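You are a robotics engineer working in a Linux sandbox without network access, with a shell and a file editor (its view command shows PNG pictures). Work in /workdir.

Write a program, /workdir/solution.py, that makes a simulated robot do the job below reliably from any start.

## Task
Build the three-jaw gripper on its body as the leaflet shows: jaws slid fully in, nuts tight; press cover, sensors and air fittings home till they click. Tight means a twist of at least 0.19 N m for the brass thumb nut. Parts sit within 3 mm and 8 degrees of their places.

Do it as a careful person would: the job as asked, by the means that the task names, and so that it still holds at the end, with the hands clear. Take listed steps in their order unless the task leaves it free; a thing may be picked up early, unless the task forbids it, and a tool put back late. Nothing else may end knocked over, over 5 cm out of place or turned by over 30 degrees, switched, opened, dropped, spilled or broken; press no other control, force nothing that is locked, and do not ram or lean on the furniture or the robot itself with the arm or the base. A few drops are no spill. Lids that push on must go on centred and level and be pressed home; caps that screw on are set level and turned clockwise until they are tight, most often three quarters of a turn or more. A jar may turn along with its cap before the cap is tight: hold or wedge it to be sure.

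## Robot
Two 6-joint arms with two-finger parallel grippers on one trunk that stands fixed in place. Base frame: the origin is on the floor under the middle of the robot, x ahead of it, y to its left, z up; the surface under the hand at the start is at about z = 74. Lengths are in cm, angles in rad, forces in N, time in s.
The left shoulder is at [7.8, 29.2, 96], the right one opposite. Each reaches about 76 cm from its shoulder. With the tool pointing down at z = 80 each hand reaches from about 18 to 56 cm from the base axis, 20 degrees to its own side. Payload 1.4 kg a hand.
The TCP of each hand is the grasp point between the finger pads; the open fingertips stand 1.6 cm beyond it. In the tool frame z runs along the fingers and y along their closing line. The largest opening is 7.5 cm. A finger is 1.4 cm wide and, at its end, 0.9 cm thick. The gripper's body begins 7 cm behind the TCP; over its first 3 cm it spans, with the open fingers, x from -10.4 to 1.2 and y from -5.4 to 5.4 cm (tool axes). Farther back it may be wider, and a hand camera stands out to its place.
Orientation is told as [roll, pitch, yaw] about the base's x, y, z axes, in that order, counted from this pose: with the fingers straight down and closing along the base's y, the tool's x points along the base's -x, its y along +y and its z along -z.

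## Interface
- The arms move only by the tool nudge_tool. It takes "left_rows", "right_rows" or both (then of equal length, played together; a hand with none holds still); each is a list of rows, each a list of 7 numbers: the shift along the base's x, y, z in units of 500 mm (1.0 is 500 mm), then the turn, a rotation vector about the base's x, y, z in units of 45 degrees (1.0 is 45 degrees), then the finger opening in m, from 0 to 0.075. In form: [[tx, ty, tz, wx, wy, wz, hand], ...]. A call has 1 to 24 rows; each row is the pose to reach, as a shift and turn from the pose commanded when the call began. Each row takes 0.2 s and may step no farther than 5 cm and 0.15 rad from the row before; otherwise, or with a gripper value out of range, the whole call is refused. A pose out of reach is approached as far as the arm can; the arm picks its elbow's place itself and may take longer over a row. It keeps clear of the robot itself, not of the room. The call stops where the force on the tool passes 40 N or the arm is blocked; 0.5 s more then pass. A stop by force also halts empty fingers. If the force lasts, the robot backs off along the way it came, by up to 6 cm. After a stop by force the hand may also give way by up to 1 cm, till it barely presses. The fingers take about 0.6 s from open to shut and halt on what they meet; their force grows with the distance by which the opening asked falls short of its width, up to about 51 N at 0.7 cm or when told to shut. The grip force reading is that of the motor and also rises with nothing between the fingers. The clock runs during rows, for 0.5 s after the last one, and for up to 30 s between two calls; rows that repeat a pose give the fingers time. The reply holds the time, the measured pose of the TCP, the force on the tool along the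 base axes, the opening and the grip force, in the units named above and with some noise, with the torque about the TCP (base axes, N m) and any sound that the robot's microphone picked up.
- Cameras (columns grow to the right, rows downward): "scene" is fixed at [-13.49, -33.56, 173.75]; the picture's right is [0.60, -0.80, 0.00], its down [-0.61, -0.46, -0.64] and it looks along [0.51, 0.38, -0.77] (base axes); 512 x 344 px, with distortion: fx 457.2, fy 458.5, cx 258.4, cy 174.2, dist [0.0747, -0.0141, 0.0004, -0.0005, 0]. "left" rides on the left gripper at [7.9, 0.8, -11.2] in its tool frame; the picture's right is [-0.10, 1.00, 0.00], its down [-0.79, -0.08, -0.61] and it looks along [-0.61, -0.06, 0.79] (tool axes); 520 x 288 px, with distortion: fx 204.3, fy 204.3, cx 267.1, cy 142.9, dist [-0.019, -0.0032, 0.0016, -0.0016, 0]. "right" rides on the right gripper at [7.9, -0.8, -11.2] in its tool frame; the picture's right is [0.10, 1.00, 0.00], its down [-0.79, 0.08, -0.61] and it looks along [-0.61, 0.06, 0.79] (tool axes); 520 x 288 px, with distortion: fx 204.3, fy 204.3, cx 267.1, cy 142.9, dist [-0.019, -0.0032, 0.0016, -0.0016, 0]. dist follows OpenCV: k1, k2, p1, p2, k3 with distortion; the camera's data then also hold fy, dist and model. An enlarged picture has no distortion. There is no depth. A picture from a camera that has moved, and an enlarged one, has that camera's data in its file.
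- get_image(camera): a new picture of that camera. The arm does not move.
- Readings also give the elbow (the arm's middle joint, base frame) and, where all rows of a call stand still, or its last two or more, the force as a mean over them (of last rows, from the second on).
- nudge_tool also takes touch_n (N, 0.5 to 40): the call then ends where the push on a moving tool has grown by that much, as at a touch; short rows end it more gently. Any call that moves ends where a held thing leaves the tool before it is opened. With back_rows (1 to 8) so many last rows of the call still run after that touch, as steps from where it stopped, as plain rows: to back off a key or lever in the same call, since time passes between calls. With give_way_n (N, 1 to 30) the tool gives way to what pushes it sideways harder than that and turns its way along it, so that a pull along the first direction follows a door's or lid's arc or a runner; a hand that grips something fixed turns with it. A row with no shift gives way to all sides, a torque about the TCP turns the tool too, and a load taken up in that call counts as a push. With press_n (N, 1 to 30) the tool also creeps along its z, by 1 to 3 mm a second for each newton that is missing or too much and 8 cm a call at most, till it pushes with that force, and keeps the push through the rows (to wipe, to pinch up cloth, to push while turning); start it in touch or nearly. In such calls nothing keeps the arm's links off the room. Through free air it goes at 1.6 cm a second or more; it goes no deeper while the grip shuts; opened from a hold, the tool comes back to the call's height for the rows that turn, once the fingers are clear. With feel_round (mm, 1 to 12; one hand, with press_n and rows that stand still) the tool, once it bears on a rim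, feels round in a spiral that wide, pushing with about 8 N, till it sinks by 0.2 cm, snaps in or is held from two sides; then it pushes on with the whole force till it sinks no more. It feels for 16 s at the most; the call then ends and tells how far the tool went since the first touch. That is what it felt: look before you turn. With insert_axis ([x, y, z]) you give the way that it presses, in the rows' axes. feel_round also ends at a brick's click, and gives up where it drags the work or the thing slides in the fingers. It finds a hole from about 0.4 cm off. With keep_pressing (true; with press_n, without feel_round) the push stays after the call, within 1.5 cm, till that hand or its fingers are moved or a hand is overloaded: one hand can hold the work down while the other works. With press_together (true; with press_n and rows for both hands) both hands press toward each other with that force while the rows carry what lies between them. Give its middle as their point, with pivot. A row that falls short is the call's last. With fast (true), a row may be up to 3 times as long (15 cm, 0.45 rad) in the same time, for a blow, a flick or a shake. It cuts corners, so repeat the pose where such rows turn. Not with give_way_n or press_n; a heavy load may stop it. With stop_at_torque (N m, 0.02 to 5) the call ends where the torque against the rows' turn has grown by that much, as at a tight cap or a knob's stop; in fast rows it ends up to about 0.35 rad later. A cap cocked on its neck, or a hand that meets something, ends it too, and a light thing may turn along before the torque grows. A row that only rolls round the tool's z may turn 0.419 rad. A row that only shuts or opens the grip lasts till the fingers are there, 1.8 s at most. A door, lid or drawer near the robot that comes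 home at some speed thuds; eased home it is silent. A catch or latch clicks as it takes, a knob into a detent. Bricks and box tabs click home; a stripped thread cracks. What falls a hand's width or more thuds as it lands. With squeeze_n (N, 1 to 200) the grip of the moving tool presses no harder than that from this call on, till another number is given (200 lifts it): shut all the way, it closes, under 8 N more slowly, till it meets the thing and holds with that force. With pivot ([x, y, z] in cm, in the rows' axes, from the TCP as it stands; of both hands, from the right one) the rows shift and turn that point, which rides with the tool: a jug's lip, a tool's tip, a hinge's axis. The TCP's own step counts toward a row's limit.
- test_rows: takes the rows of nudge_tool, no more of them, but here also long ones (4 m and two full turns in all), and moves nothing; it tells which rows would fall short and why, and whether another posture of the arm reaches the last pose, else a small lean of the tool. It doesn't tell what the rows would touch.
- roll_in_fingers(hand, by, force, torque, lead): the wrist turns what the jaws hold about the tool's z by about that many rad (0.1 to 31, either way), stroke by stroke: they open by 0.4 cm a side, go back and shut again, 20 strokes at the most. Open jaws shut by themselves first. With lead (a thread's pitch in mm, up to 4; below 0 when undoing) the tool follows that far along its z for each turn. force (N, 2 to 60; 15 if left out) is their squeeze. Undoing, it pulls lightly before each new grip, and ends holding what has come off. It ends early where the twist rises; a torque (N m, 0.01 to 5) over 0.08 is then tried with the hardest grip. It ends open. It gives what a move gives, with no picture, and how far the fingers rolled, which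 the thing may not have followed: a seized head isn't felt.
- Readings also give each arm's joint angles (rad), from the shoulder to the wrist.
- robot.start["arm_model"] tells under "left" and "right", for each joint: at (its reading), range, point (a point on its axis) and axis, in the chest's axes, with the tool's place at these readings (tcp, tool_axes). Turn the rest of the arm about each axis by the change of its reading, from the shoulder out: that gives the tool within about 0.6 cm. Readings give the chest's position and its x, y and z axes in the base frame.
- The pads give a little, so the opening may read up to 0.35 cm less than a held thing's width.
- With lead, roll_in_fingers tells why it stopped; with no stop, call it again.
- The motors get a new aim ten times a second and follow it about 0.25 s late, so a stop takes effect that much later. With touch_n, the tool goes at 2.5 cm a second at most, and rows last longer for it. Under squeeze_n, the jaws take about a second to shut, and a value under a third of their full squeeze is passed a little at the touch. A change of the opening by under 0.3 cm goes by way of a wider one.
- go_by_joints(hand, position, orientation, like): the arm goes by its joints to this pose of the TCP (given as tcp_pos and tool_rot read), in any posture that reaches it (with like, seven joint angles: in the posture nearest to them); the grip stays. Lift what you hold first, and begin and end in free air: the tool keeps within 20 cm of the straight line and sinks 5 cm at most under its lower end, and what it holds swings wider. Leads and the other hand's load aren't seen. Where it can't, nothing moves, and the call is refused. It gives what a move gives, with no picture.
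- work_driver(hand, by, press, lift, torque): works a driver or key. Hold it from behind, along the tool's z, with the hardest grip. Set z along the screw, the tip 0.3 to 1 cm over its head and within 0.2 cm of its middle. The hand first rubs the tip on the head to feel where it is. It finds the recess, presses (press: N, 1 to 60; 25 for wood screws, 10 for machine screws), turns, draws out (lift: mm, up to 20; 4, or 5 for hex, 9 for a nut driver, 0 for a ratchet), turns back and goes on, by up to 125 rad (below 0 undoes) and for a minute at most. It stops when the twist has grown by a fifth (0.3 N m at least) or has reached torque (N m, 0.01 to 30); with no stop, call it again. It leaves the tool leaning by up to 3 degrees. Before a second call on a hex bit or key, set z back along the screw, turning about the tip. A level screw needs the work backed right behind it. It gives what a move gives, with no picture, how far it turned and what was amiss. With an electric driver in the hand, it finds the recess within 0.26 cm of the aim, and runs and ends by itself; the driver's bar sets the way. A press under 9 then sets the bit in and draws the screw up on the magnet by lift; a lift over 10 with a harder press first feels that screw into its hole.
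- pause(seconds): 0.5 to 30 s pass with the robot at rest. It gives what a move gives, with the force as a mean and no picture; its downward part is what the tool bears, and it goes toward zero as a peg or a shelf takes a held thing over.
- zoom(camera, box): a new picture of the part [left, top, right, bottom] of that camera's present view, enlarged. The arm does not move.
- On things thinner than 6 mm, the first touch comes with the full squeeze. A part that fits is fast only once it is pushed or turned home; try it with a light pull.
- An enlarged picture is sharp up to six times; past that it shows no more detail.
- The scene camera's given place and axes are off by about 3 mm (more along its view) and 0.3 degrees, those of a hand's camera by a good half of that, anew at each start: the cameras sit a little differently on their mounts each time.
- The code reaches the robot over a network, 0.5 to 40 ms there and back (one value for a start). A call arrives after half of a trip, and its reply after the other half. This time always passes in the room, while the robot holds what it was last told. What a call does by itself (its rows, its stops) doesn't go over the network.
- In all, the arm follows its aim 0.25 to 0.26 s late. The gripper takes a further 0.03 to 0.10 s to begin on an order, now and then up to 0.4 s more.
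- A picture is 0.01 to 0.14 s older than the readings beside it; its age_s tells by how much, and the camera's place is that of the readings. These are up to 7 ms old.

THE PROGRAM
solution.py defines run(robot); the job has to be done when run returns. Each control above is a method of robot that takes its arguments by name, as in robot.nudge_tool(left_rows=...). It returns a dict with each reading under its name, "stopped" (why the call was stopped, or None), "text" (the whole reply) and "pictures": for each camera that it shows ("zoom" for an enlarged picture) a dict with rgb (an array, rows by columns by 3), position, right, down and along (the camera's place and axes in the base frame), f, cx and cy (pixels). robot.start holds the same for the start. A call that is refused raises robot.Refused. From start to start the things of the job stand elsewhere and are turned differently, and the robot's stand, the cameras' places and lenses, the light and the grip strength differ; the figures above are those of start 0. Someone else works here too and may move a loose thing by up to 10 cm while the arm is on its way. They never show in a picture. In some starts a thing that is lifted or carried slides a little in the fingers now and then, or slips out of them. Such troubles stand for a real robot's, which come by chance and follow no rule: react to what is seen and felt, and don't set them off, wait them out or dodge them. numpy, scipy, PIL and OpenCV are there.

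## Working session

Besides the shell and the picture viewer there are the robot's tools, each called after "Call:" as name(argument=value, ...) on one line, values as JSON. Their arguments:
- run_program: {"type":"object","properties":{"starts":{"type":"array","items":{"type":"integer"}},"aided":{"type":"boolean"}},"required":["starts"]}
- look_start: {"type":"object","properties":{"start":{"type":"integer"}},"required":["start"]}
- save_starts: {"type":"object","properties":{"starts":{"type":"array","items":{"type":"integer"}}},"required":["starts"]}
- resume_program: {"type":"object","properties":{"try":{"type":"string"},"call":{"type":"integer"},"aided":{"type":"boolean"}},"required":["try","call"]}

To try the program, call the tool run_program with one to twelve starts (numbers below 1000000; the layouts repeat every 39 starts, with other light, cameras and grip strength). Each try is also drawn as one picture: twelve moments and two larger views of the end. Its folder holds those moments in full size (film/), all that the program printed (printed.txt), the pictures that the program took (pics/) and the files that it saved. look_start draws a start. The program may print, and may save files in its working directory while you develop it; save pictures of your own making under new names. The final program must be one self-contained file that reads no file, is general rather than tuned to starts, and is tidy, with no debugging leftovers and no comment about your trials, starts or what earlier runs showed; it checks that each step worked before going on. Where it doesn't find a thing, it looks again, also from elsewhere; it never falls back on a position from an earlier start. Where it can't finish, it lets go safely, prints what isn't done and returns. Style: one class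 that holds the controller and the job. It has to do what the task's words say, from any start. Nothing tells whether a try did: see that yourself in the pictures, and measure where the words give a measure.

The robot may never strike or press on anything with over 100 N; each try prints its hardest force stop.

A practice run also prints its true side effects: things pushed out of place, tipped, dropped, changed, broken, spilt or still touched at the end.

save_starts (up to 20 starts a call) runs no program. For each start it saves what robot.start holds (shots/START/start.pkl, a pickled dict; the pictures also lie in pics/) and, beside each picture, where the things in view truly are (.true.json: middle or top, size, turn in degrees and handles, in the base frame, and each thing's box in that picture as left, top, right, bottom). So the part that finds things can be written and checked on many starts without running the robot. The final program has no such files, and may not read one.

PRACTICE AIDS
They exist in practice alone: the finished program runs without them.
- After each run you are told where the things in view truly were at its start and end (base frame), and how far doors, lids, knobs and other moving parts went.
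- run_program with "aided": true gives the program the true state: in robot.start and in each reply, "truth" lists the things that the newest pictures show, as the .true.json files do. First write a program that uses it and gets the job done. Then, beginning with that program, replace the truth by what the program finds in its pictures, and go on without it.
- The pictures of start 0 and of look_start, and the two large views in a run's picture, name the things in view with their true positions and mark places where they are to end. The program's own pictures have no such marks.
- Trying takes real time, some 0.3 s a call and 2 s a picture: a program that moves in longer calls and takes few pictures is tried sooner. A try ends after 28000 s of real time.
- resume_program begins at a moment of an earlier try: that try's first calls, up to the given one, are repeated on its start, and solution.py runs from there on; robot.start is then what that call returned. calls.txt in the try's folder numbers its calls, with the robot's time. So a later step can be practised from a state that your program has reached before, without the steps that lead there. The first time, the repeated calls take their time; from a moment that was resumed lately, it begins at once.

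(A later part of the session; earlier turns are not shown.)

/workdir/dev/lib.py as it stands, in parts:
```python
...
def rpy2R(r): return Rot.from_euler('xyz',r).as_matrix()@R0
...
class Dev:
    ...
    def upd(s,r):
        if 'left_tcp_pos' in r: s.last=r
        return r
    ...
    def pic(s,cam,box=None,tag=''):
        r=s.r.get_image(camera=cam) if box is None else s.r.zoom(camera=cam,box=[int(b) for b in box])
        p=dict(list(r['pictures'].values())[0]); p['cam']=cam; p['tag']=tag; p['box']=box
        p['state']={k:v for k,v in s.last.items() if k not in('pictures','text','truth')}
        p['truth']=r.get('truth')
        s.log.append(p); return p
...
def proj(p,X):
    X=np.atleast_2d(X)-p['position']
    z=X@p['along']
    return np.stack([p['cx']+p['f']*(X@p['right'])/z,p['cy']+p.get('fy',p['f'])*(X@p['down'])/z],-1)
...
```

View /workdir/tmp/m1.png

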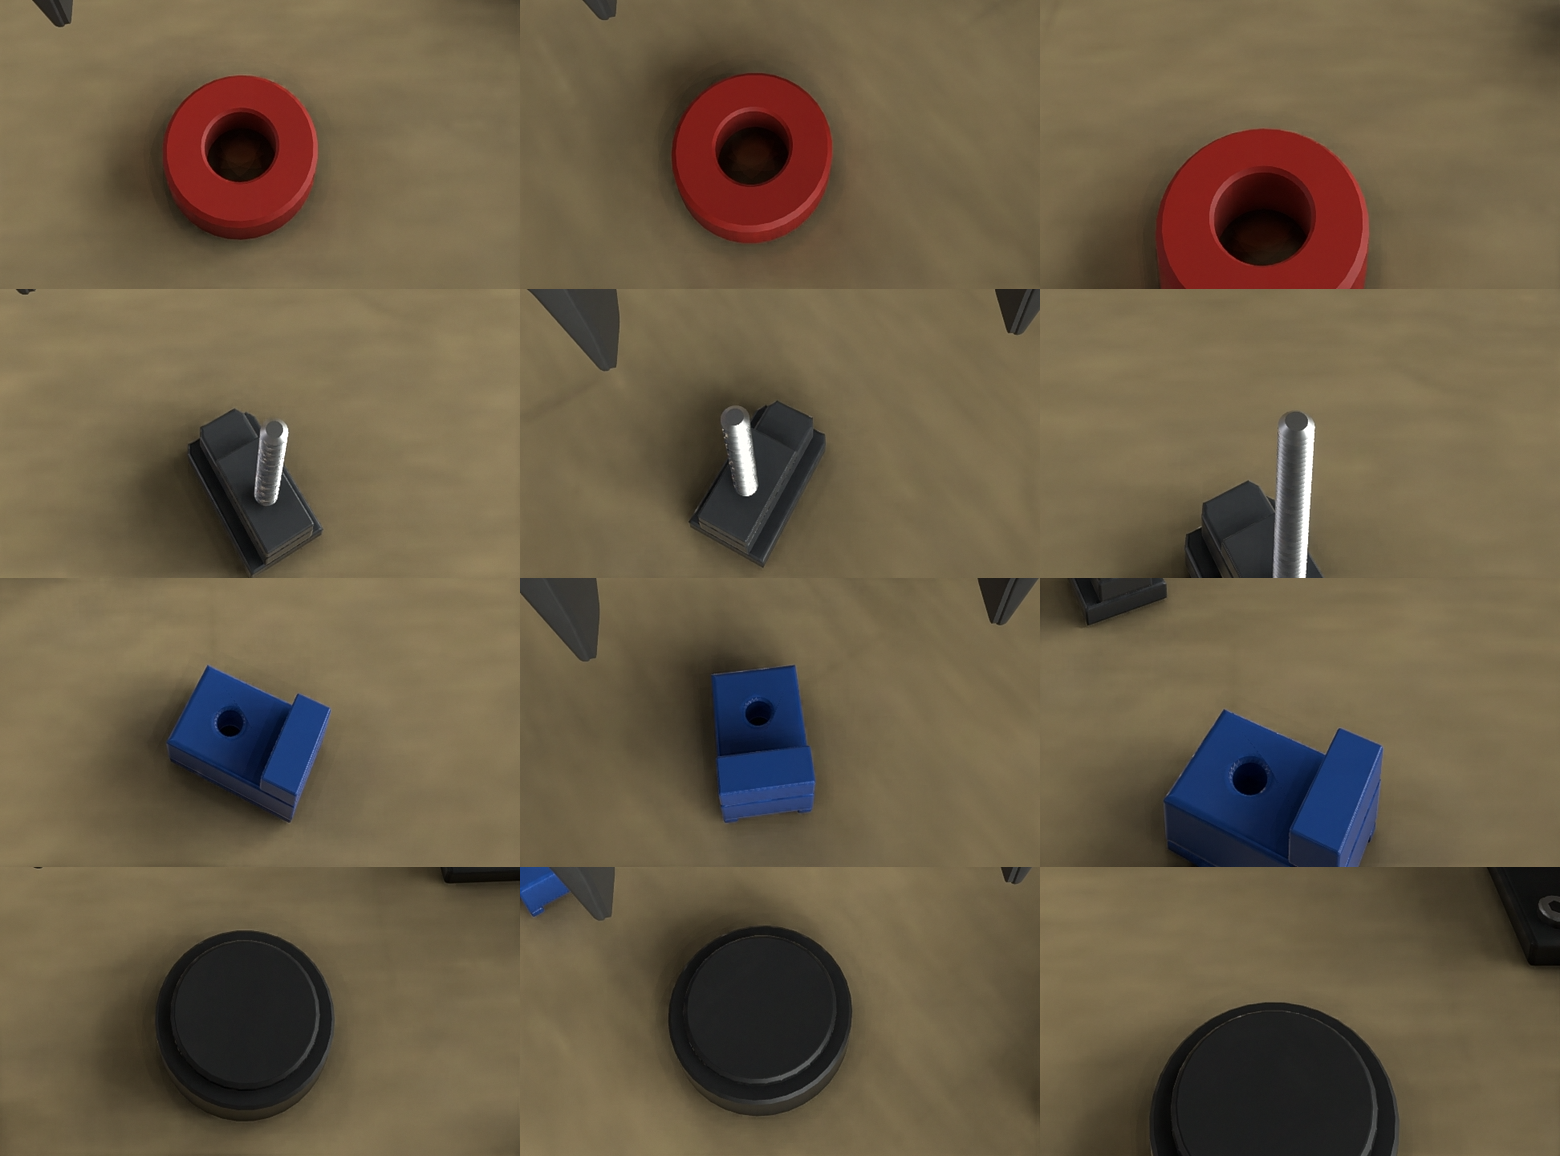

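View /workdir/tmp/m.png

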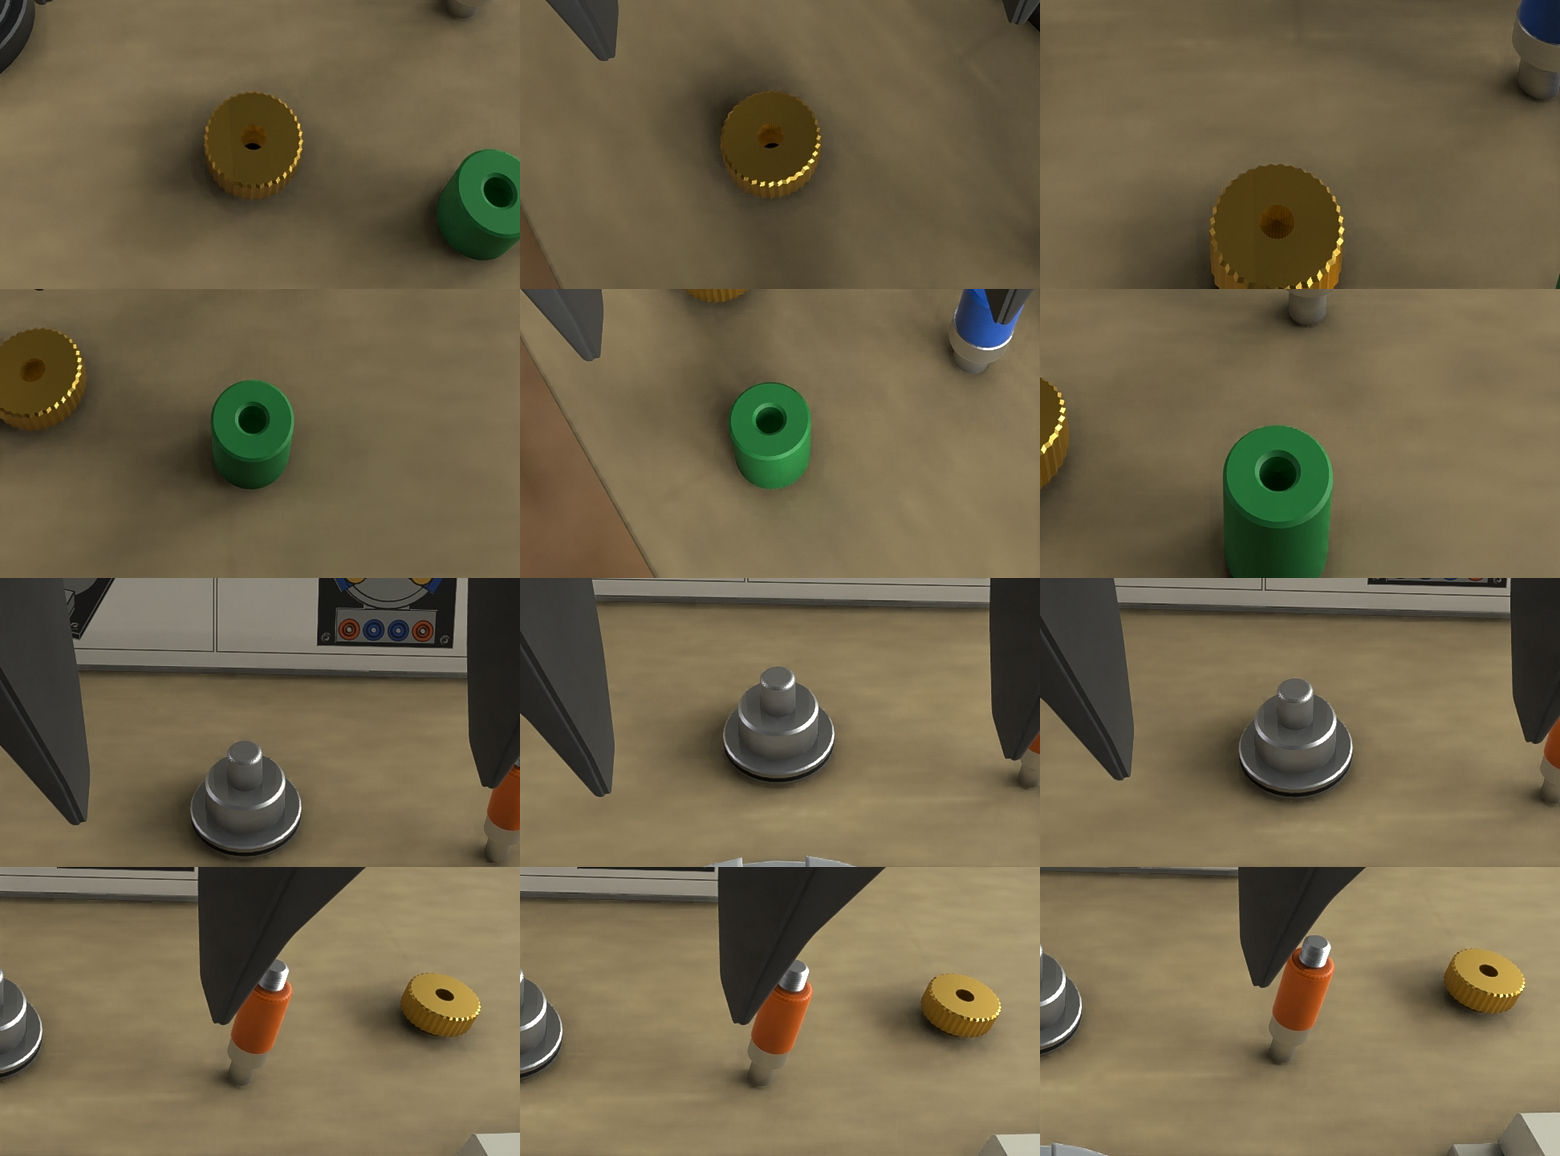

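```bash
cd /workdir; cat > dev/layouts.py <<'EOF'
import json, numpy as np, pickle, cv2
from collections import Counter
allp={}
img=np.full((900,1400,3),255,np.uint8)
col={'red':(0,0,255),'steel':(128,128,128),'dark':(0,0,0),'blue':(255,0,0),'green':(0,160,0),'black':(128,0,128),'brass':(0,200,220),'orange':(0,128,255)}
names=Counter(); sizes={}
for s in range(39):
    for c in ('scene','left','right'):
        T=json.load(open(f'shots/{s}/pics/000_{c}.true.json'))['things']
        for t in T:
            sizes.setdefault(t['name'],set()).add(tuple(t['size'])+tuple(t['foot_top_z'])+(t['tilt'],))
    T=json.load(open(f'shots/{s}/pics/000_scene.true.json'))['things']
    for t in T:
        names[t['name']]+=1
        x,y,z=t['centre']
        cv2.circle(img,(int(700-y*10),int(880-x*10)),4,col[t['name'].split()[0]],-1)
        allp.setdefault(t['name'],[]).append(t['centre'])
    st=pickle.load(open(f'shots/{s}/start.pkl','rb'))
    print(s,len(T),T[0]['foot_top_z'][0],st['chest position'],st['left_tcp_pos'],st['right_tcp_pos'],st['pictures']['scene']['position'],st['pictures']['scene']['f'],st['pictures']['scene']['rgb'].shape,st['pictures']['left']['f'],st['pictures']['right']['f'],st['pictures']['left']['rgb'].shape,st['pictures']['left']['model'])
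for g in range(-70,71,10): cv2.line(img,(700-g*10,0),(700-g*10,900),(220,220,220)); cv2.putText(img,str(g),(700-g*10,890),0,.5,(0,0,0))
for g in range(0,81,10): cv2.line(img,(0,880-g*10),(1400,880-g*10),(220,220,220)); cv2.putText(img,str(g),(0,880-g*10),0,.5,(0,0,0))
cv2.imwrite('tmp/m.png',img)
print(names); 
for k,v in sizes.items(): print(k,sorted(v)[:4],len(v))
EOF
python3 dev/layouts.py
```

```text
0 16 74.0 [0.01, -0.0, 96.02] [27.83, 18.31, 102.19] [28.71, -42.21, 97.47] [-13.49 -33.56 173.75] 457.2 (344, 512, 3) 204.3 204.3 (288, 520, 3) radial
1 16 74.0 [0.02, -0.0, 96.0] [31.18, 24.14, 101.42] [29.57, -41.11, 97.58] [-14.02  83.59 145.08] 393.6 (344, 512, 3) 204.3 204.3 (288, 520, 3) radial
2 16 74.0 [0.02, -0.01, 96.01] [29.64, 25.9, 102.49] [30.19, -38.83, 97.33] [-11.58  79.04 139.79] 454.0 (344, 512, 3) 204.3 204.3 (288, 520, 3) radial
3 16 74.0 [-0.01, 0.0, 95.98] [30.22, 14.68, 97.77] [30.94, -12.19, 97.7] [  3.51  85.25 144.13] 354.6 (344, 512, 3) 204.3 204.3 (288, 520, 3) radial
4 16 74.0 [0.01, 0.01, 96.01] [30.27, 33.02, 97.76] [27.29, 2.4, 97.79] [ 15.15  94.93 139.84] 400.9 (344, 512, 3) 204.3 204.3 (288, 520, 3) radial
5 16 74.0 [0.01, 0.0, 96.01] [25.46, 47.57, 97.66] [27.22, -44.98, 101.85] [ 22.61   1.53 186.17] 374.9 (344, 512, 3) 204.3 204.3 (288, 520, 3) radial
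6 16 74.0 [-0.01, -0.01, 96.01] [26.17, 46.21, 101.23] [26.28, -46.05, 101.72] [ 24.   -59.99 163.95] 457.2 (344, 512, 3) 204.3 204.3 (288, 520, 3) radial
7 16 74.0 [0.01, -0.0, 96.01] [29.02, 26.57, 97.75] [27.38, -0.43, 97.86] [ 18.68 113.73 107.29] 457.2 (344, 512, 3) 204.3 204.3 (288, 520, 3) radial
8 16 74.0 [0.01, 0.01, 95.98] [26.86, 5.29, 97.85] [27.64, -18.74, 102.55] [ 10.46  85.55 109.8 ] 432.7 (344, 512, 3) 204.3 204.3 (288, 520, 3) radial
9 16 74.0 [0.01, -0.02, 96.0] [21.92, 50.74, 101.6] [29.29, -41.1, 100.21] [-14.98  83.85 124.9 ] 384.4 (344, 512, 3) 204.3 204.3 (288, 520, 3) radial
10 16 74.0 [-0.02, 0.0, 96.01] [27.76, 43.75, 97.55] [27.47, -19.03, 102.75] [ 33.81  58.13 167.58] 356.8 (344, 512, 3) 204.3 204.3 (288, 520, 3) radial
11 16 74.0 [0.02, -0.0, 96.02] [21.49, 51.34, 97.57] [29.62, -40.4, 97.44] [ 34.04  86.51 153.48] 365.1 (344, 512, 3) 204.3 204.3 (288, 520, 3) radial
12 16 74.0 [-0.01, -0.0, 96.0] [29.84, 40.01, 97.65] [34.85, -26.8, 97.83] [  7.06  12.41 188.71] 394.3 (344, 512, 3) 204.3 204.3 (288, 520, 3) radial
13 16 74.0 [-0.0, 0.02, 96.0] [27.49, 44.5, 97.56] [24.96, -47.86, 97.68] [ 23.88 -66.13 160.96] 366.3 (344, 512, 3) 204.3 204.3 (288, 520, 3) radial
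14 16 74.0 [0.0, 0.01, 96.0] [28.05, 43.34, 97.5] [31.95, -23.07, 97.81] [ -1.7  -98.99 155.7 ] 457.2 (344, 512, 3) 204.3 204.3 (288, 520, 3) radial
15 16 74.0 [-0.01, -0.01, 96.0] [30.14, 29.64, 100.94] [30.2, -39.1, 97.58] [  7.81  89.18 140.94] 431.6 (344, 512, 3) 204.3 204.3 (288, 520, 3) radial
16 16 74.0 [-0.0, -0.01, 96.01] [26.9, 5.11, 97.84] [33.06, -21.55, 97.82] [ 17.05  17.55 180.2 ] 271.1 (344, 512, 3) 204.3 204.3 (288, 520, 3) radial
17 16 74.0 [-0.0, -0.01, 96.0] [27.17, 3.91, 97.9] [30.16, -25.4, 102.69] [ 20.61 113.36 158.07] 457.2 (344, 512, 3) 204.3 204.3 (288, 520, 3) radial
18 16 74.0 [-0.0, -0.0, 96.02] [29.46, 41.49, 100.67] [31.2, -24.23, 101.37] [   7.73 -126.9   196.43] 457.2 (344, 512, 3) 204.3 204.3 (288, 520, 3) radial
19 16 74.0 [0.01, 0.03, 95.99] [23.01, 49.66, 97.63] [26.74, -5.0, 97.84] [-16.42 -81.04 221.68] 457.2 (344, 512, 3) 204.3 204.3 (288, 520, 3) radial
20 16 74.0 [0.02, -0.0, 96.01] [25.19, 47.73, 101.31] [31.44, -11.32, 97.83] [ 21.02  25.04 182.69] 413.3 (344, 512, 3) 204.3 204.3 (288, 520, 3) radial
21 16 74.0 [-0.01, -0.01, 95.99] [27.34, -1.92, 98.0] [29.9, -25.67, 101.88] [ 15.38  69.17 114.28] 420.4 (344, 512, 3) 204.3 204.3 (288, 520, 3) radial
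22 16 74.0 [-0.0, -0.0, 96.01] [32.96, 21.82, 97.78] [27.1, -3.74, 97.83] [   5.94 -102.17  158.24] 457.2 (344, 512, 3) 204.3 204.3 (288, 520, 3) radial
23 16 74.0 [-0.02, -0.0, 96.01] [27.86, 28.17, 101.96] [30.65, -37.58, 97.46] [  0.61 103.27 165.45] 457.2 (344, 512, 3) 204.3 204.3 (288, 520, 3) radial
24 16 74.0 [-0.01, -0.0, 96.0] [30.83, 12.69, 97.72] [29.07, -16.4, 101.3] [  3.03  -1.19 183.86] 457.2 (344, 512, 3) 204.3 204.3 (288, 520, 3) radial
25 16 74.0 [0.01, -0.01, 95.98] [27.76, 44.13, 100.34] [33.33, -21.17, 97.75] [ 13.4  -67.8  146.51] 363.9 (344, 512, 3) 204.3 204.3 (288, 520, 3) radial
26 16 74.0 [0.01, 0.01, 96.0] [30.29, 38.78, 97.64] [19.69, -51.94, 97.58] [ 21.14 -61.97 170.68] 372.8 (344, 512, 3) 204.3 204.3 (288, 520, 3) radial
27 16 74.0 [0.0, -0.01, 95.99] [34.36, 19.94, 97.8] [31.64, -11.02, 97.81] [ 29.49 -70.42 139.06] 394.2 (344, 512, 3) 204.3 204.3 (288, 520, 3) radial
28 16 74.0 [0.0, -0.0, 95.99] [31.13, 11.65, 97.88] [29.1, -16.32, 97.83] [ 10.55  73.26 161.55] 359.4 (344, 512, 3) 204.3 204.3 (288, 520, 3) radial
29 16 74.0 [-0.01, 0.01, 95.98] [31.57, 11.13, 97.82] [29.72, -15.12, 102.94] [ 17.97 -71.47 156.01] 410.8 (344, 512, 3) 204.3 204.3 (288, 520, 3) radial
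30 16 74.0 [-0.02, -0.01, 95.99] [31.67, 34.58, 97.97] [26.08, -29.53, 101.73] [-10.04  29.63 166.83] 386.7 (344, 512, 3) 204.3 204.3 (288, 520, 3) radial
31 16 74.0 [-0.0, -0.02, 95.97] [29.75, 15.61, 97.85] [26.22, -7.96, 101.46] [  3.08  76.83 144.04] 457.2 (344, 512, 3) 204.3 204.3 (288, 520, 3) radial
32 16 74.0 [-0.02, -0.01, 95.99] [26.93, 5.24, 97.9] [27.28, -28.5, 97.75] [ 10.23  74.65 153.06] 439.5 (344, 512, 3) 204.3 204.3 (288, 520, 3) radial
33 16 74.0 [-0.01, 0.01, 96.01] [28.52, 17.36, 103.03] [30.63, -12.26, 97.84] [ -0.51  76.27 140.87] 457.2 (344, 512, 3) 204.3 204.3 (288, 520, 3) radial
34 16 74.0 [-0.0, 0.01, 96.02] [26.79, 5.88, 97.82] [34.16, -27.38, 100.57] [ 12.1   71.76 151.98] 392.5 (344, 512, 3) 204.3 204.3 (288, 520, 3) radial
35 16 74.0 [-0.0, -0.0, 96.0] [27.1, 45.29, 102.12] [29.78, -15.14, 97.78] [  9.65 -96.5  165.34] 457.2 (344, 512, 3) 204.3 204.3 (288, 520, 3) radial
36 16 74.0 [0.02, 0.0, 95.98] [30.25, 39.64, 97.65] [31.03, -24.36, 102.7] [ -4.1   31.29 167.59] 434.6 (344, 512, 3) 204.3 204.3 (288, 520, 3) radial
37 16 74.0 [-0.01, -0.01, 95.99] [25.31, 47.19, 101.34] [27.03, -45.05, 97.69] [  0.76 -41.67 167.64] 338.9 (344, 512, 3) 204.3 204.3 (288, 520, 3) radial
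38 16 74.0 [0.0, 0.01, 95.99] [26.93, 5.21, 97.88] [31.2, -23.95, 102.92] [ 16.44 -82.34 141.05] 435.5 (344, 512, 3) 204.3 204.3 (288, 520, 3) radial
Counter({'dark steel jaw': 117, 'blue stepped block': 117, 'green grip sleeve': 117, 'brass thumb nut': 116, 'orange sensor': 40, 'red buffer ring': 39, 'steel piston': 39, 'black round cover': 39})
red buffer ring [(3.9, 3.9, 1.2, 74.0, 75.2, 0)] 1
steel piston [(4.0, 4.0, 3.4, 74.0, 77.4, 0)] 1
dark steel jaw [(3.8, 2.2, 5.9, 74.0, 79.9, 0)] 1
blue stepped block [(3.4, 2.2, 2.3, 74.0, 76.3, 0)] 1
green grip sleeve [(2.0, 2.0, 2.2, 74.0, 76.2, 0)] 1
black round cover [(4.6, 4.6, 1.4, 74.0, 75.4, 0)] 1
brass thumb nut [(2.5, 2.5, 1.4, 74.0, 75.4, 0)] 1
orange sensor [(1.4, 1.4, 5.4, 73.7, 75.7, 90), (1.4, 1.4, 5.4, 73.9, 75.5, 90), (1.4, 1.4, 5.4, 74.0, 79.4, 0), (1.4, 1.4, 5.4, 74.8, 80.2, 0)] 4
```

View /workdir/tmp/m.png

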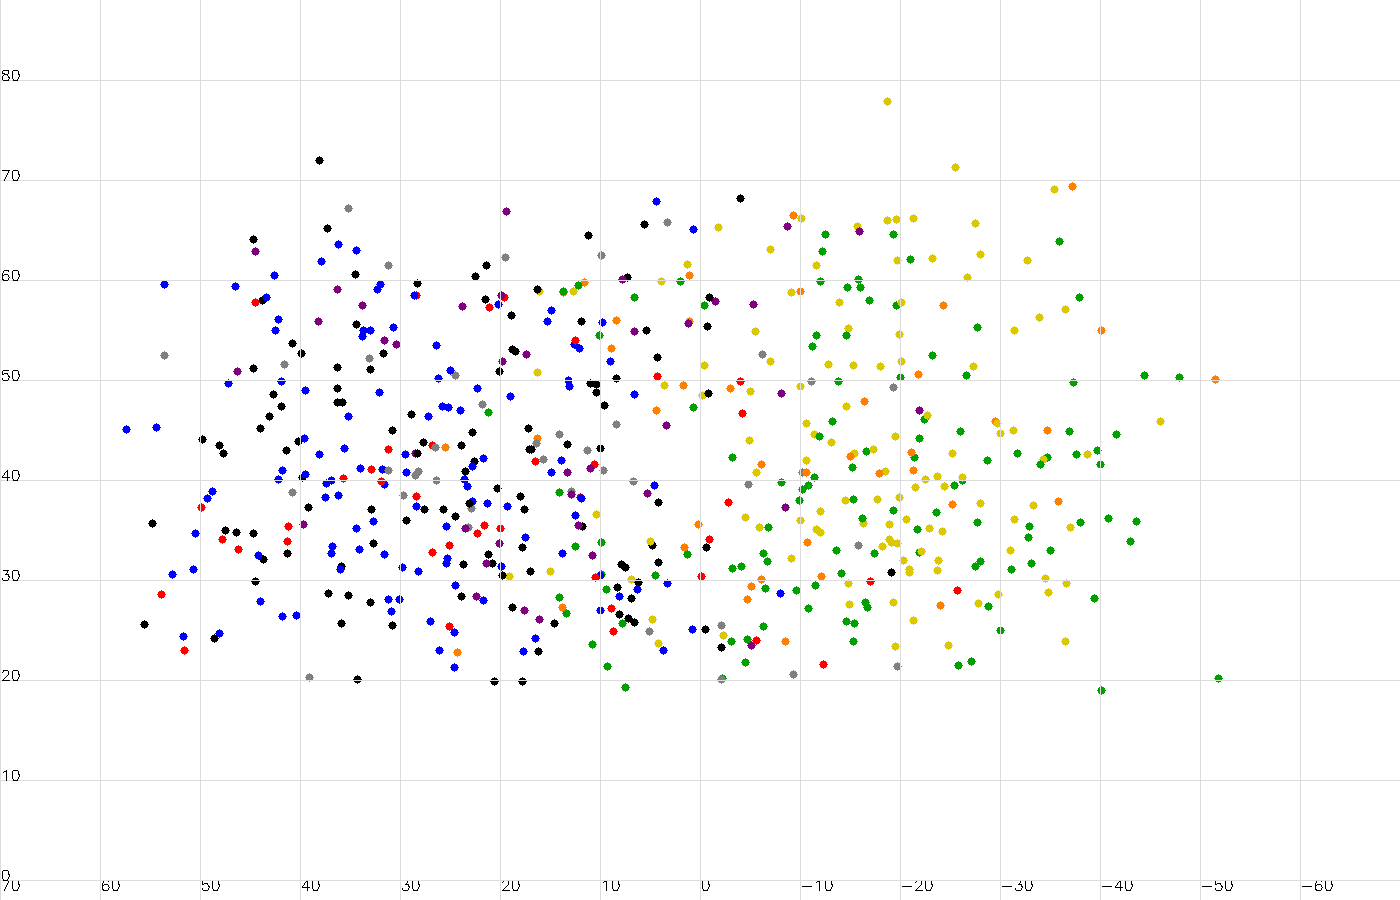

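```bash
cd /workdir; python3 -c "
import pickle, numpy as np, cv2, json
for s in range(39):
    T=json.load(open(f'shots/{s}/pics/000_scene.true.json'))['things']
    for t in T:
        if t['tilt'] or t['foot_top_z'][0]!=74: print(s,t)
    far=[(t['name'],t['centre'][:2],round(min(np.hypot(t['centre'][0]-6,t['centre'][1]-k) for k in(30,-30)),1)) for t in T if min(np.hypot(t['centre'][0]-6,t['centre'][1]-k) for k in(30,-30))>58]
    if far: print('   ',s,far)
for n,a in (('m',12),('m1',24)):
    ims=[]
    for i in range(a,a+15):
        s=pickle.load(open(f'shots/{min(i,38)}/start.pkl','rb'))
        im=s['pictures']['scene']['rgb'].copy(); cv2.putText(im,str(i),(5,25),0,.9,(255,255,0),2)
        ims.append(im)
    R=4 if a==12 else 5
    m=np.vstack([np.hstack(ims[r*3:r*3+3]) for r in range(R)])
    cv2.imwrite(f'tmp/{n}.png',m[...,::-1])
"
```

```text
    0 [('brass thumb nut', [61.5, -11.6], np.float64(58.5)), ('brass thumb nut', [59.9, 3.9], np.float64(59.9))]
    2 [('steel piston', [62.5, 9.9], np.float64(60.0)), ('dark steel jaw', [64.1, 44.7], np.float64(59.9)), ('dark steel jaw', [65.2, 37.3], np.float64(59.6)), ('brass thumb nut', [63.1, -7.0], np.float64(61.6)), ('orange sensor', [60.5, 1.1], np.float64(61.7))]
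    3 [('green grip sleeve', [64.6, -12.5], np.float64(61.2)), ('green grip sleeve', [59.9, 2.0], np.float64(60.7))]
    5 [('steel piston', [67.2, 35.2], np.float64(61.4)), ('black round cover', [65.4, -8.7], np.float64(63.1)), ('brass thumb nut', [65.4, -15.7], np.float64(61.1))]
    6 [('green grip sleeve', [64.6, -19.3], np.float64(59.6)), ('dark steel jaw', [60.3, 7.3], np.float64(58.9)), ('brass thumb nut', [66.2, -10.1], np.float64(63.4))]
7 {'name': 'orange sensor', 'centre': [47.0, 4.4, 74.7], 'size': [1.4, 1.4, 5.4], 'yaw': 22.0, 'tilt': 90, 'foot_top_z': [73.7, 75.7], 'box': [166, 195, 172, 204]}
    9 [('green grip sleeve', [57.5, -0.4], np.float64(59.4)), ('blue stepped block', [59.6, 53.6], np.float64(58.6))]
    10 [('dark steel jaw', [72.0, 38.1], np.float64(66.5)), ('blue stepped block', [65.1, 0.7], np.float64(66.0)), ('black round cover', [66.9, 19.4], np.float64(61.8)), ('brass thumb nut', [69.1, -35.4], np.float64(63.3))]
    12 [('green grip sleeve', [63.9, -35.9], np.float64(58.2))]
    13 [('dark steel jaw', [65.6, 5.6], np.float64(64.4))]
    14 [('steel piston', [65.8, 3.3], np.float64(65.5)), ('dark steel jaw', [64.5, 11.2], np.float64(61.4)), ('black round cover', [64.9, -15.9], np.float64(60.6)), ('brass thumb nut', [77.9, -18.7], np.float64(72.8))]
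    18 [('brass thumb nut', [65.3, -1.8], np.float64(65.7)), ('brass thumb nut', [66.1, -19.6], np.float64(61.0)), ('orange sensor', [66.5, -9.3], np.float64(63.9))]
    20 [('black round cover', [62.9, 44.5], np.float64(58.7)), ('brass thumb nut', [61.6, 1.3], np.float64(62.6))]
    23 [('brass thumb nut', [66.0, -18.7], np.float64(61.1))]
    25 [('black round cover', [60.1, 7.8], np.float64(58.5))]
    26 [('blue stepped block', [67.9, 4.4], np.float64(67.0)), ('dark steel jaw', [68.2, -4.0], np.float64(67.4)), ('brass thumb nut', [66.2, -21.3], np.float64(60.8)), ('brass thumb nut', [71.3, -25.5], np.float64(65.5))]
27 {'name': 'orange sensor', 'centre': [33.3, 1.6, 77.5], 'size': [1.4, 1.4, 5.4], 'yaw': 123.0, 'tilt': 0, 'foot_top_z': [74.8, 80.2], 'box': [269, 181, 274, 200]}
32 {'name': 'orange sensor', 'centre': [41.6, -6.1, 77.5], 'size': [1.4, 1.4, 5.4], 'yaw': 5.0, 'tilt': 0, 'foot_top_z': [74.8, 80.2], 'box': [246, 144, 251, 157]}
    33 [('black round cover', [57.9, -1.5], np.float64(59.2))]
34 {'name': 'orange sensor', 'centre': [49.2, -3.0, 77.5], 'size': [1.4, 1.4, 5.4], 'yaw': 91.0, 'tilt': 0, 'foot_top_z': [74.8, 80.2], 'box': [202, 145, 208, 161]}
    34 [('green grip sleeve', [62.9, -12.2], np.float64(59.6))]
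35 {'name': 'orange sensor', 'centre': [29.4, -5.1, 74.7], 'size': [1.4, 1.4, 5.4], 'yaw': -9.0, 'tilt': 90, 'foot_top_z': [73.9, 75.5], 'box': [246, 228, 251, 243]}
    36 [('dark steel jaw', [58.3, -0.9], np.float64(59.9)), ('brass thumb nut', [65.7, -27.5], np.float64(59.8)), ('orange sensor', [69.4, -37.2], np.float64(63.8))]
```

View /workdir/tmp/m.png

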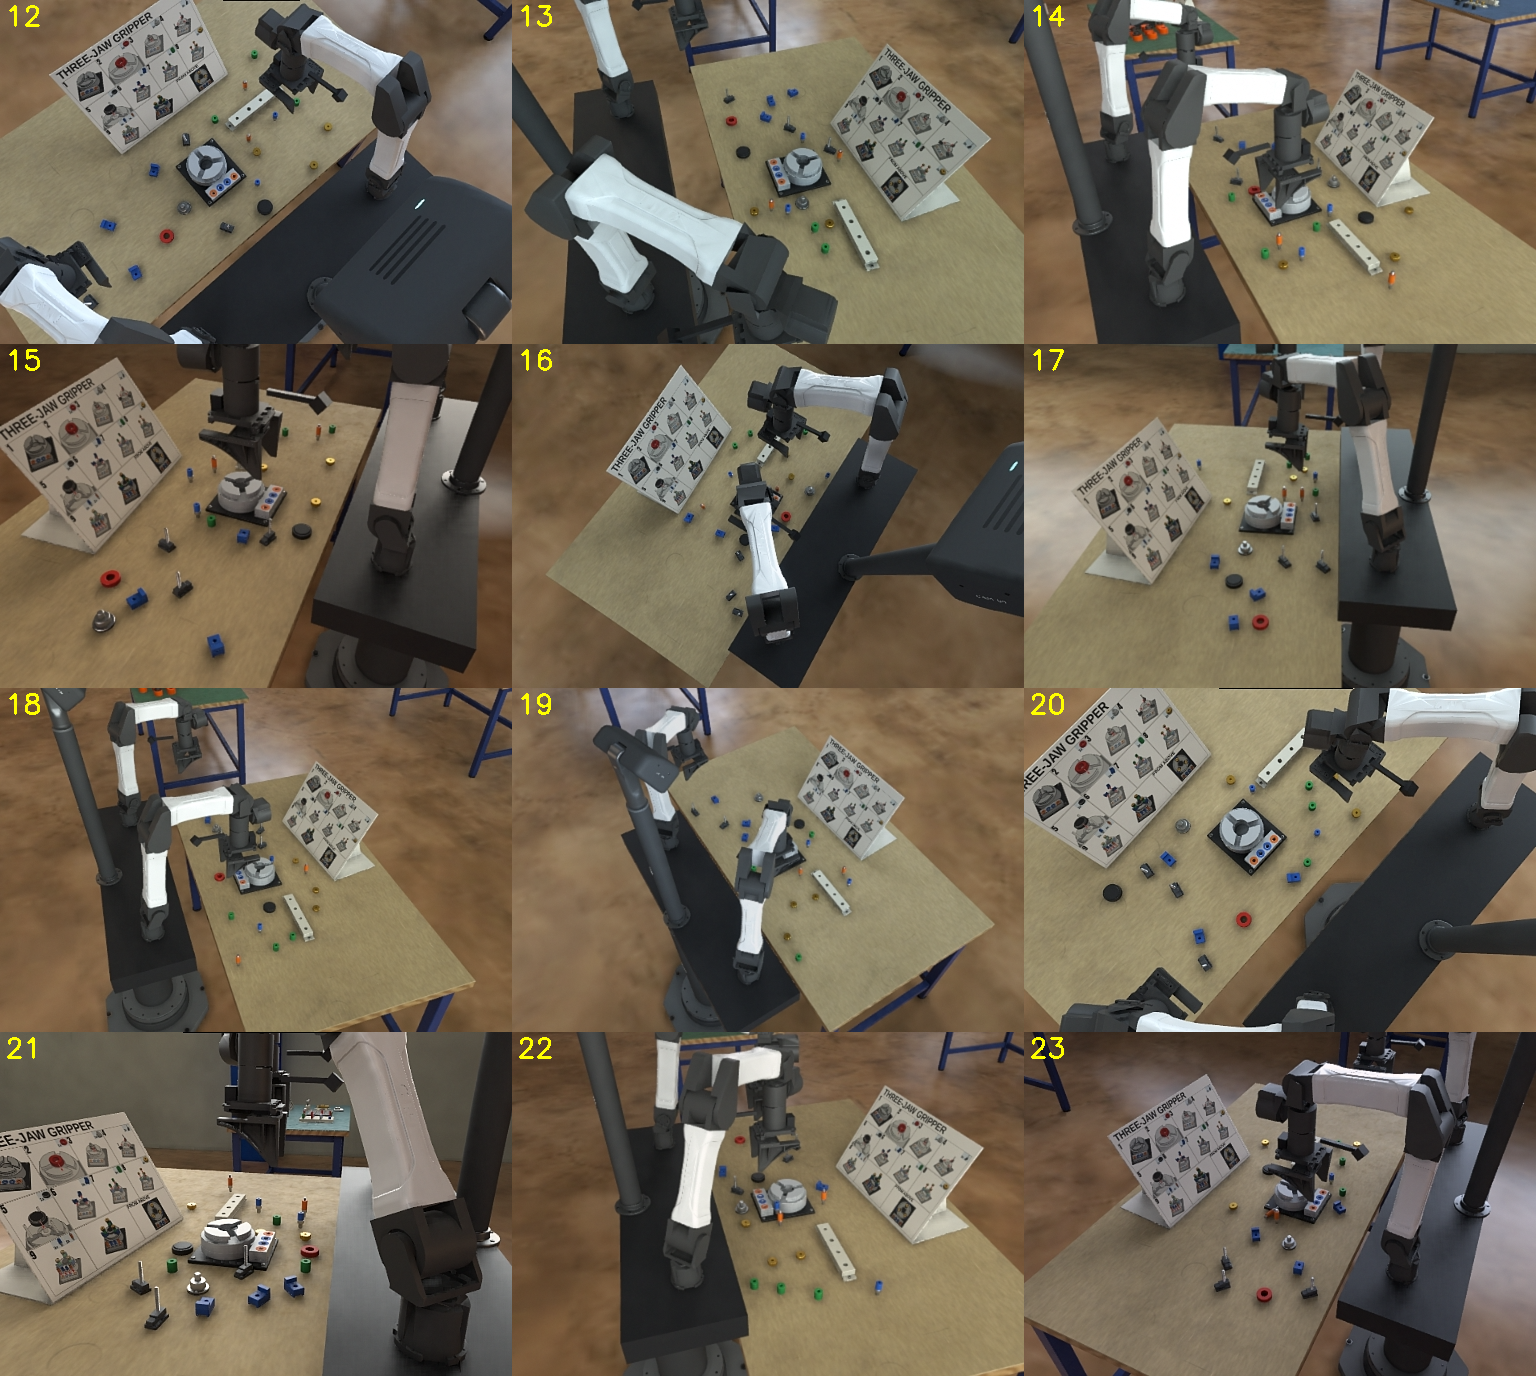

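View /workdir/tmp/m1.png

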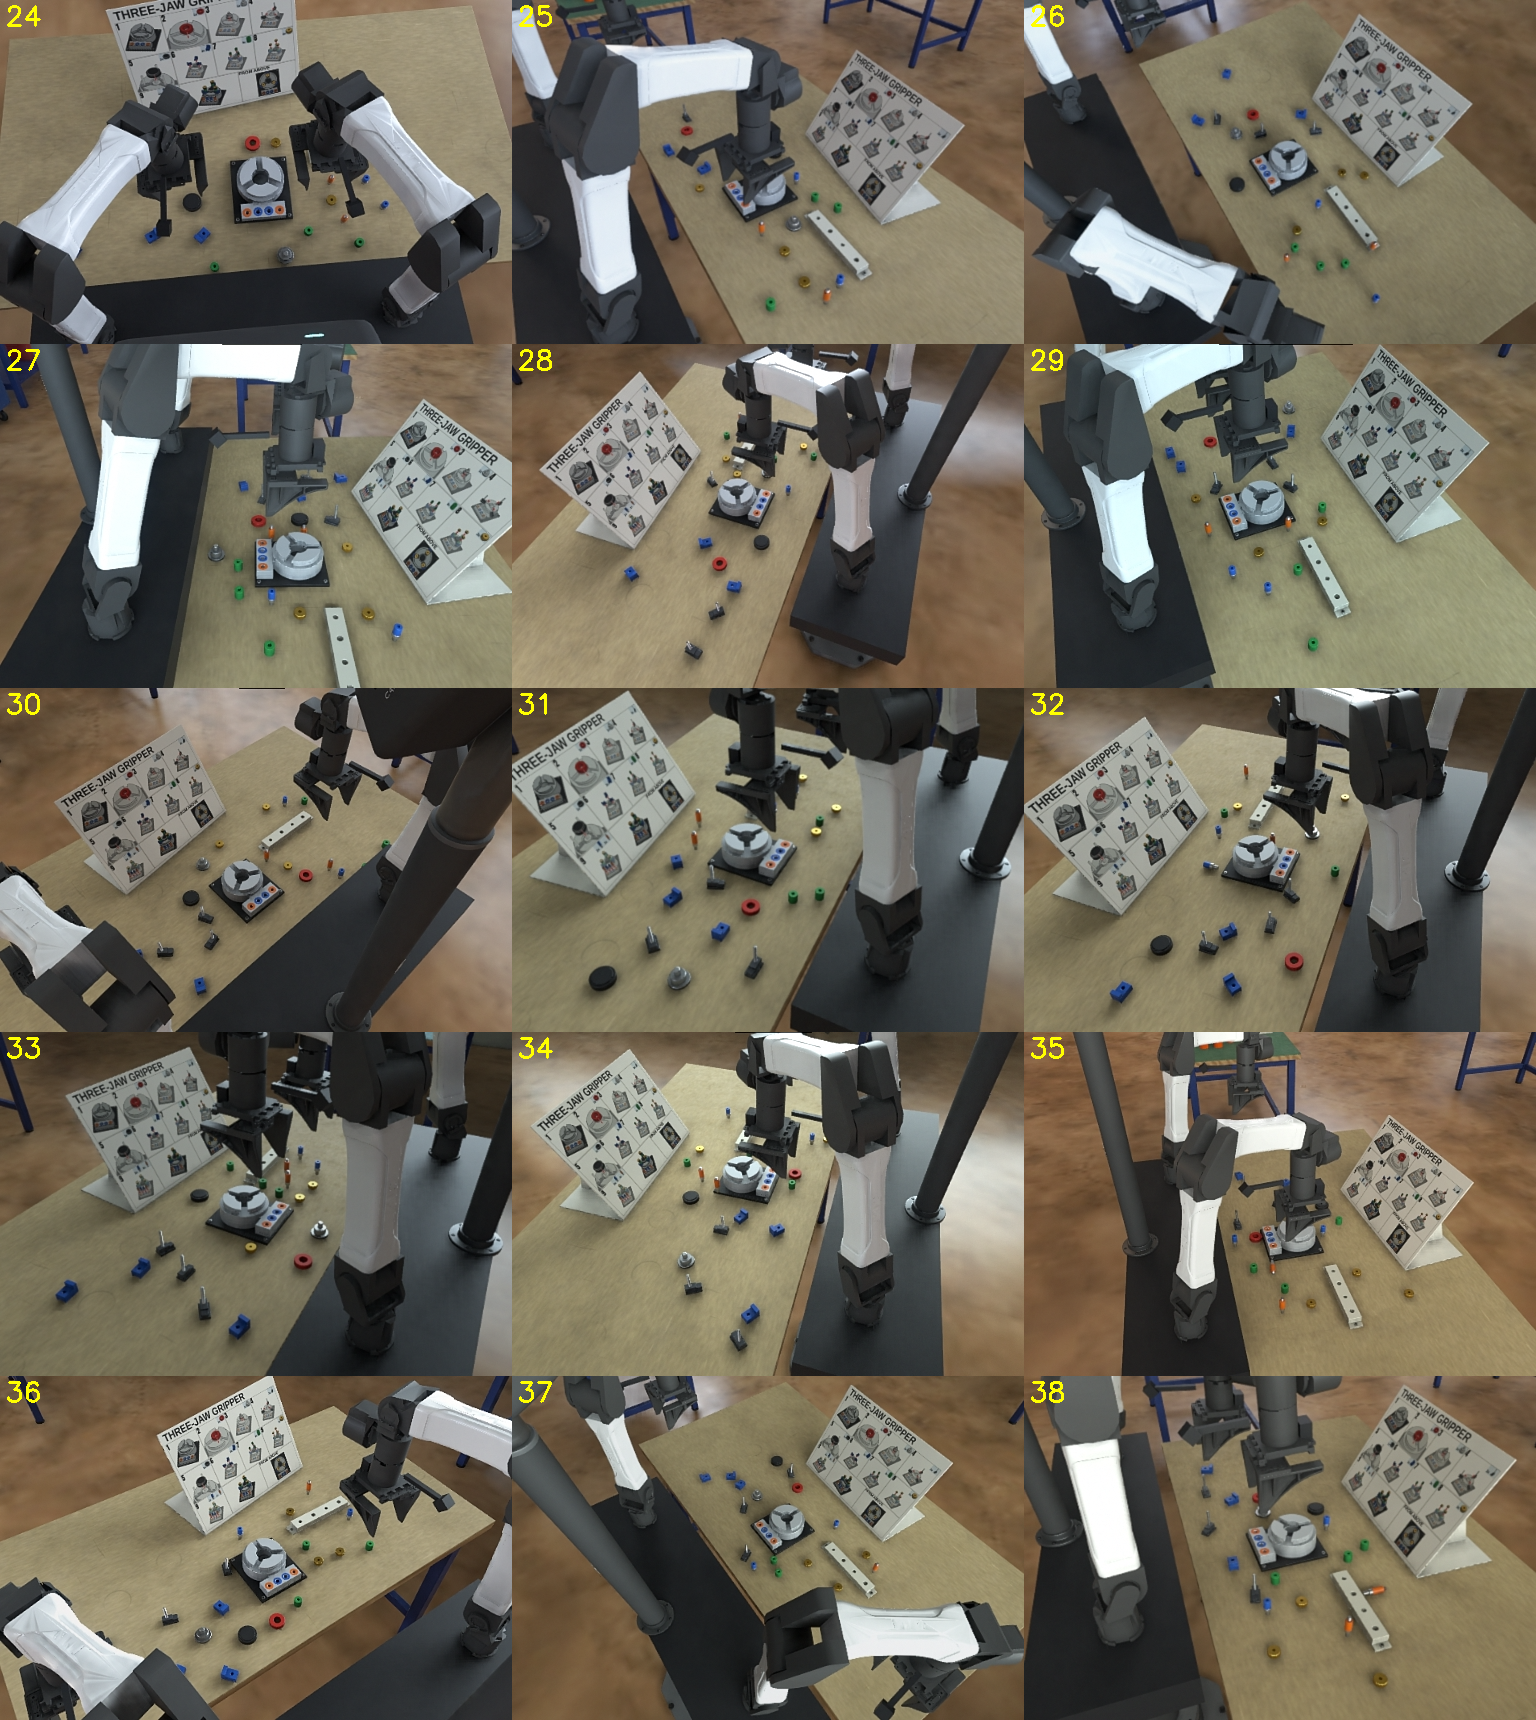

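```bash
cd /workdir; cat > dev/kin.py <<'EOF'
import numpy as np
from scipy.spatial.transform import Rotation as Rot
def rotv(v): return Rot.from_rotvec(v).as_matrix()
class Arm:
    def __init__(s,start,h):
        m=start['arm_model'][h]; k=[0,1,3,4,5,6]
        C=np.array(start['chest axes']).T; c=np.array(start['chest position'])
        s.at=np.array(m['at'])[k]; s.rng=np.array(m['range'])[k]
        s.pt=np.array(m['point'])[k]@C.T+c; s.ax=np.array(m['axis'])[k]@C.T; s.ax/=np.linalg.norm(s.ax,axis=1)[:,None]
        s.p=C@np.array(m['tcp'])+c; s.R=C@np.array(m['tool_axes']).T
        u,_,vt=np.linalg.svd(s.R); s.R=u@vt
    def fk(s,q,full=False):
        R=np.eye(3); t=np.zeros(3); P=[];A=[]
        for i in range(6):
            P.append(R@s.pt[i]+t); A.append(R@s.ax[i])
            Ri=rotv(s.ax[i]*(q[i]-s.at[i])); t=t+R@(s.pt[i]-Ri@s.pt[i]); R=R@Ri
        if full: return R@s.p+t,R@s.R,np.array(P),np.array(A)
        return R@s.p+t,R@s.R
EOF
python3 -c "
import sys; sys.path.insert(0,'dev')
from lib import *; from kin import *
np.set_printoptions(precision=3,suppress=True,linewidth=150)
for n in (0,2,5):
  st=pickle.load(open(f'shots/{n}/start.pkl','rb'))
  for h in ('left','right'):
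    a=Arm(st,h)
    p,R,P,A=a.fk([0,0,0,np.pi/2,np.pi/2,0] if 0 else [0,0,np.pi/2,np.pi/2,np.pi/2,0],True)
    print(h,p,'\n',R,'\n',np.hstack([P,A]))
    if n: break
L=pickle.load(open('runs/008_start2/log.pkl','rb'))
a=Arm(L['start'],'left')
for p in L['pics'][8::4]:
    s=p['state']; q=np.array(s['left_joint angles'])[[0,1,3,4,5,6]]
    pp,R=a.fk(q); Rt=rpy2R(s['left_tool_rot'])
    Rc=np.array([p['right'],p['down'],p['along']]).T
    print(q,s['left_tcp_pos'],pp-s['left_tcp_pos'],Rot.from_matrix(R@Rt.T).as_rotvec(),Rt.T@(p['position']-s['left_tcp_pos']),Rot.from_matrix(Rt.T@Rc).as_rotvec())
"
```

```text
left [ 28.116  29.997 104.391] 
 [[-1.  0.  0.]
 [ 0.  1.  0.]
 [-0.  0. -1.]] 
 [[  6.016  29.999  91.93    0.      0.     -1.   ]
 [  8.017  29.994  96.02    0.      1.      0.   ]
 [  8.015  29.991 122.415   0.      1.     -0.   ]
 [ 32.511  29.992 128.415   0.      1.     -0.   ]
 [ 36.464  29.993 121.023   1.     -0.      0.   ]
 [ 32.515  29.987 117.485  -0.     -0.      1.   ]]
right [ 28.107 -29.998 104.388] 
 [[-1.  0. -0.]
 [ 0.  1.  0.]
 [ 0.  0. -1.]] 
 [[  6.004 -30.001  91.93    0.      0.      1.   ]
 [  8.005 -30.004  96.02    0.      1.      0.   ]
 [  8.004 -29.998 122.417   0.      1.     -0.   ]
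 [ 32.509 -29.998 128.416   0.      1.      0.   ]
 [ 36.456 -30.004 121.017  -1.      0.      0.   ]
 [ 32.51  -30.005 117.485  -0.      0.     -1.   ]]
left [ 28.128  29.988 104.384] 
 [[-1.  0.  0.]
 [ 0.  1. -0.]
 [-0. -0. -1.]] 
 [[  6.026  29.989  91.92    0.      0.     -1.   ]
 [  8.026  29.987  96.01    0.      1.      0.   ]
 [  8.023  29.987 122.409   0.      1.     -0.   ]
 [ 32.523  29.979 128.416   0.      1.     -0.   ]
 [ 36.473  29.98  121.011   1.     -0.      0.   ]
 [ 32.525  29.983 117.486  -0.      0.      1.   ]]
left [ 28.116  29.996 104.385] 
 [[-1.  0.  0.]
 [ 0.  1. -0.]
 [-0. -0. -1.]] 
 [[  6.016  29.999  91.92    0.      0.     -1.   ]
 [  8.02   29.999  96.01    0.      1.      0.   ]
 [  8.014  29.992 122.411   0.      1.      0.   ]
 [ 32.522  29.994 128.41    0.      1.      0.   ]
 [ 36.468  29.989 121.012   1.     -0.      0.   ]
 [ 32.518  29.995 117.479  -0.      0.      1.   ]]
[-0.48   0.531  1.775  0.836  1.574 -0.478] [34.88, 47.39, 82.77] [ 0.042 -0.019  0.004] [-0.    -0.     0.001] [  7.802   0.662 -11.252] [-0.497 -0.546  1.601]
[-0.581  0.295  2.185  0.246  1.314 -0.504] [36.94, 47.72, 82.06] [0.075 0.018 0.035] [ 0.001 -0.001 -0.001] [  7.786   0.692 -11.208] [-0.497 -0.545  1.602]
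[-0.328  0.923  1.079  1.161  1.571  0.665] [48.36, 41.57, 83.15] [ 0.046 -0.028  0.057] [ 0.001 -0.001 -0.002] [  7.914   0.648 -11.241] [-0.498 -0.548  1.602]
[-0.19   0.578  1.648  0.869  1.564 -0.199] [41.56, 37.6, 83.75] [-0.005 -0.011 -0.005] [ 0.001 -0.    -0.   ] [  7.818   0.657 -11.218] [-0.497 -0.546  1.601]
[-0.234  0.319  2.152  0.195  1.457 -0.185] [42.57, 37.6, 82.26] [ 0.054 -0.005  0.028] [ 0.    -0.001 -0.001] [  7.797   0.685 -11.191] [-0.496 -0.547  1.602]
[0.089 0.4   2.005 0.752 1.567 1.084] [36.25, 23.33, 82.19] [ 0.059 -0.015  0.041] [-0.001  0.    -0.   ] [  7.929   0.641 -11.244] [-0.498 -0.547  1.602]
[0.456 0.386 1.974 0.763 1.573 0.445] [32.05, 15.12, 83.17] [0.035 0.017 0.034] [ 0.001 -0.001  0.001] [  7.789   0.636 -11.239] [-0.498 -0.547  1.601]
[0.545 0.143 2.36  0.206 1.803 0.513] [34.1, 15.03, 82.53] [ 0.015 -0.056  0.05 ] [-0.001  0.    -0.001] [  7.798   0.684 -11.212] [-0.497 -0.545  1.601]
[0.581 0.351 2.072 0.735 1.567 1.574] [29.74, 9.06, 82.26] [ 0.033 -0.01   0.042] [ 0.  0. -0.] [  7.948   0.638 -11.25 ] [-0.499 -0.546  1.601]
[0.4   1.269 0.328 1.403 1.637 0.396] [52.96, 9.49, 84.78] [ 0.028 -0.006  0.004] [0.001 0.001 0.   ] [  7.784   0.686 -11.262] [-0.497 -0.545  1.601]
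[0.393 1.269 0.311 1.374 1.632 0.393] [54.04, 9.39, 85.22] [ 0.009 -0.035 -0.017] [-0.     0.001  0.   ] [  7.781   0.669 -11.222] [-0.497 -0.545  1.601]
[0.393 1.265 0.304 1.388 1.632 0.394] [53.92, 9.46, 85.52] [-0.028 -0.044  0.052] [ 0.001  0.001 -0.001] [  7.806   0.669 -11.237] [-0.498 -0.545  1.601]
```

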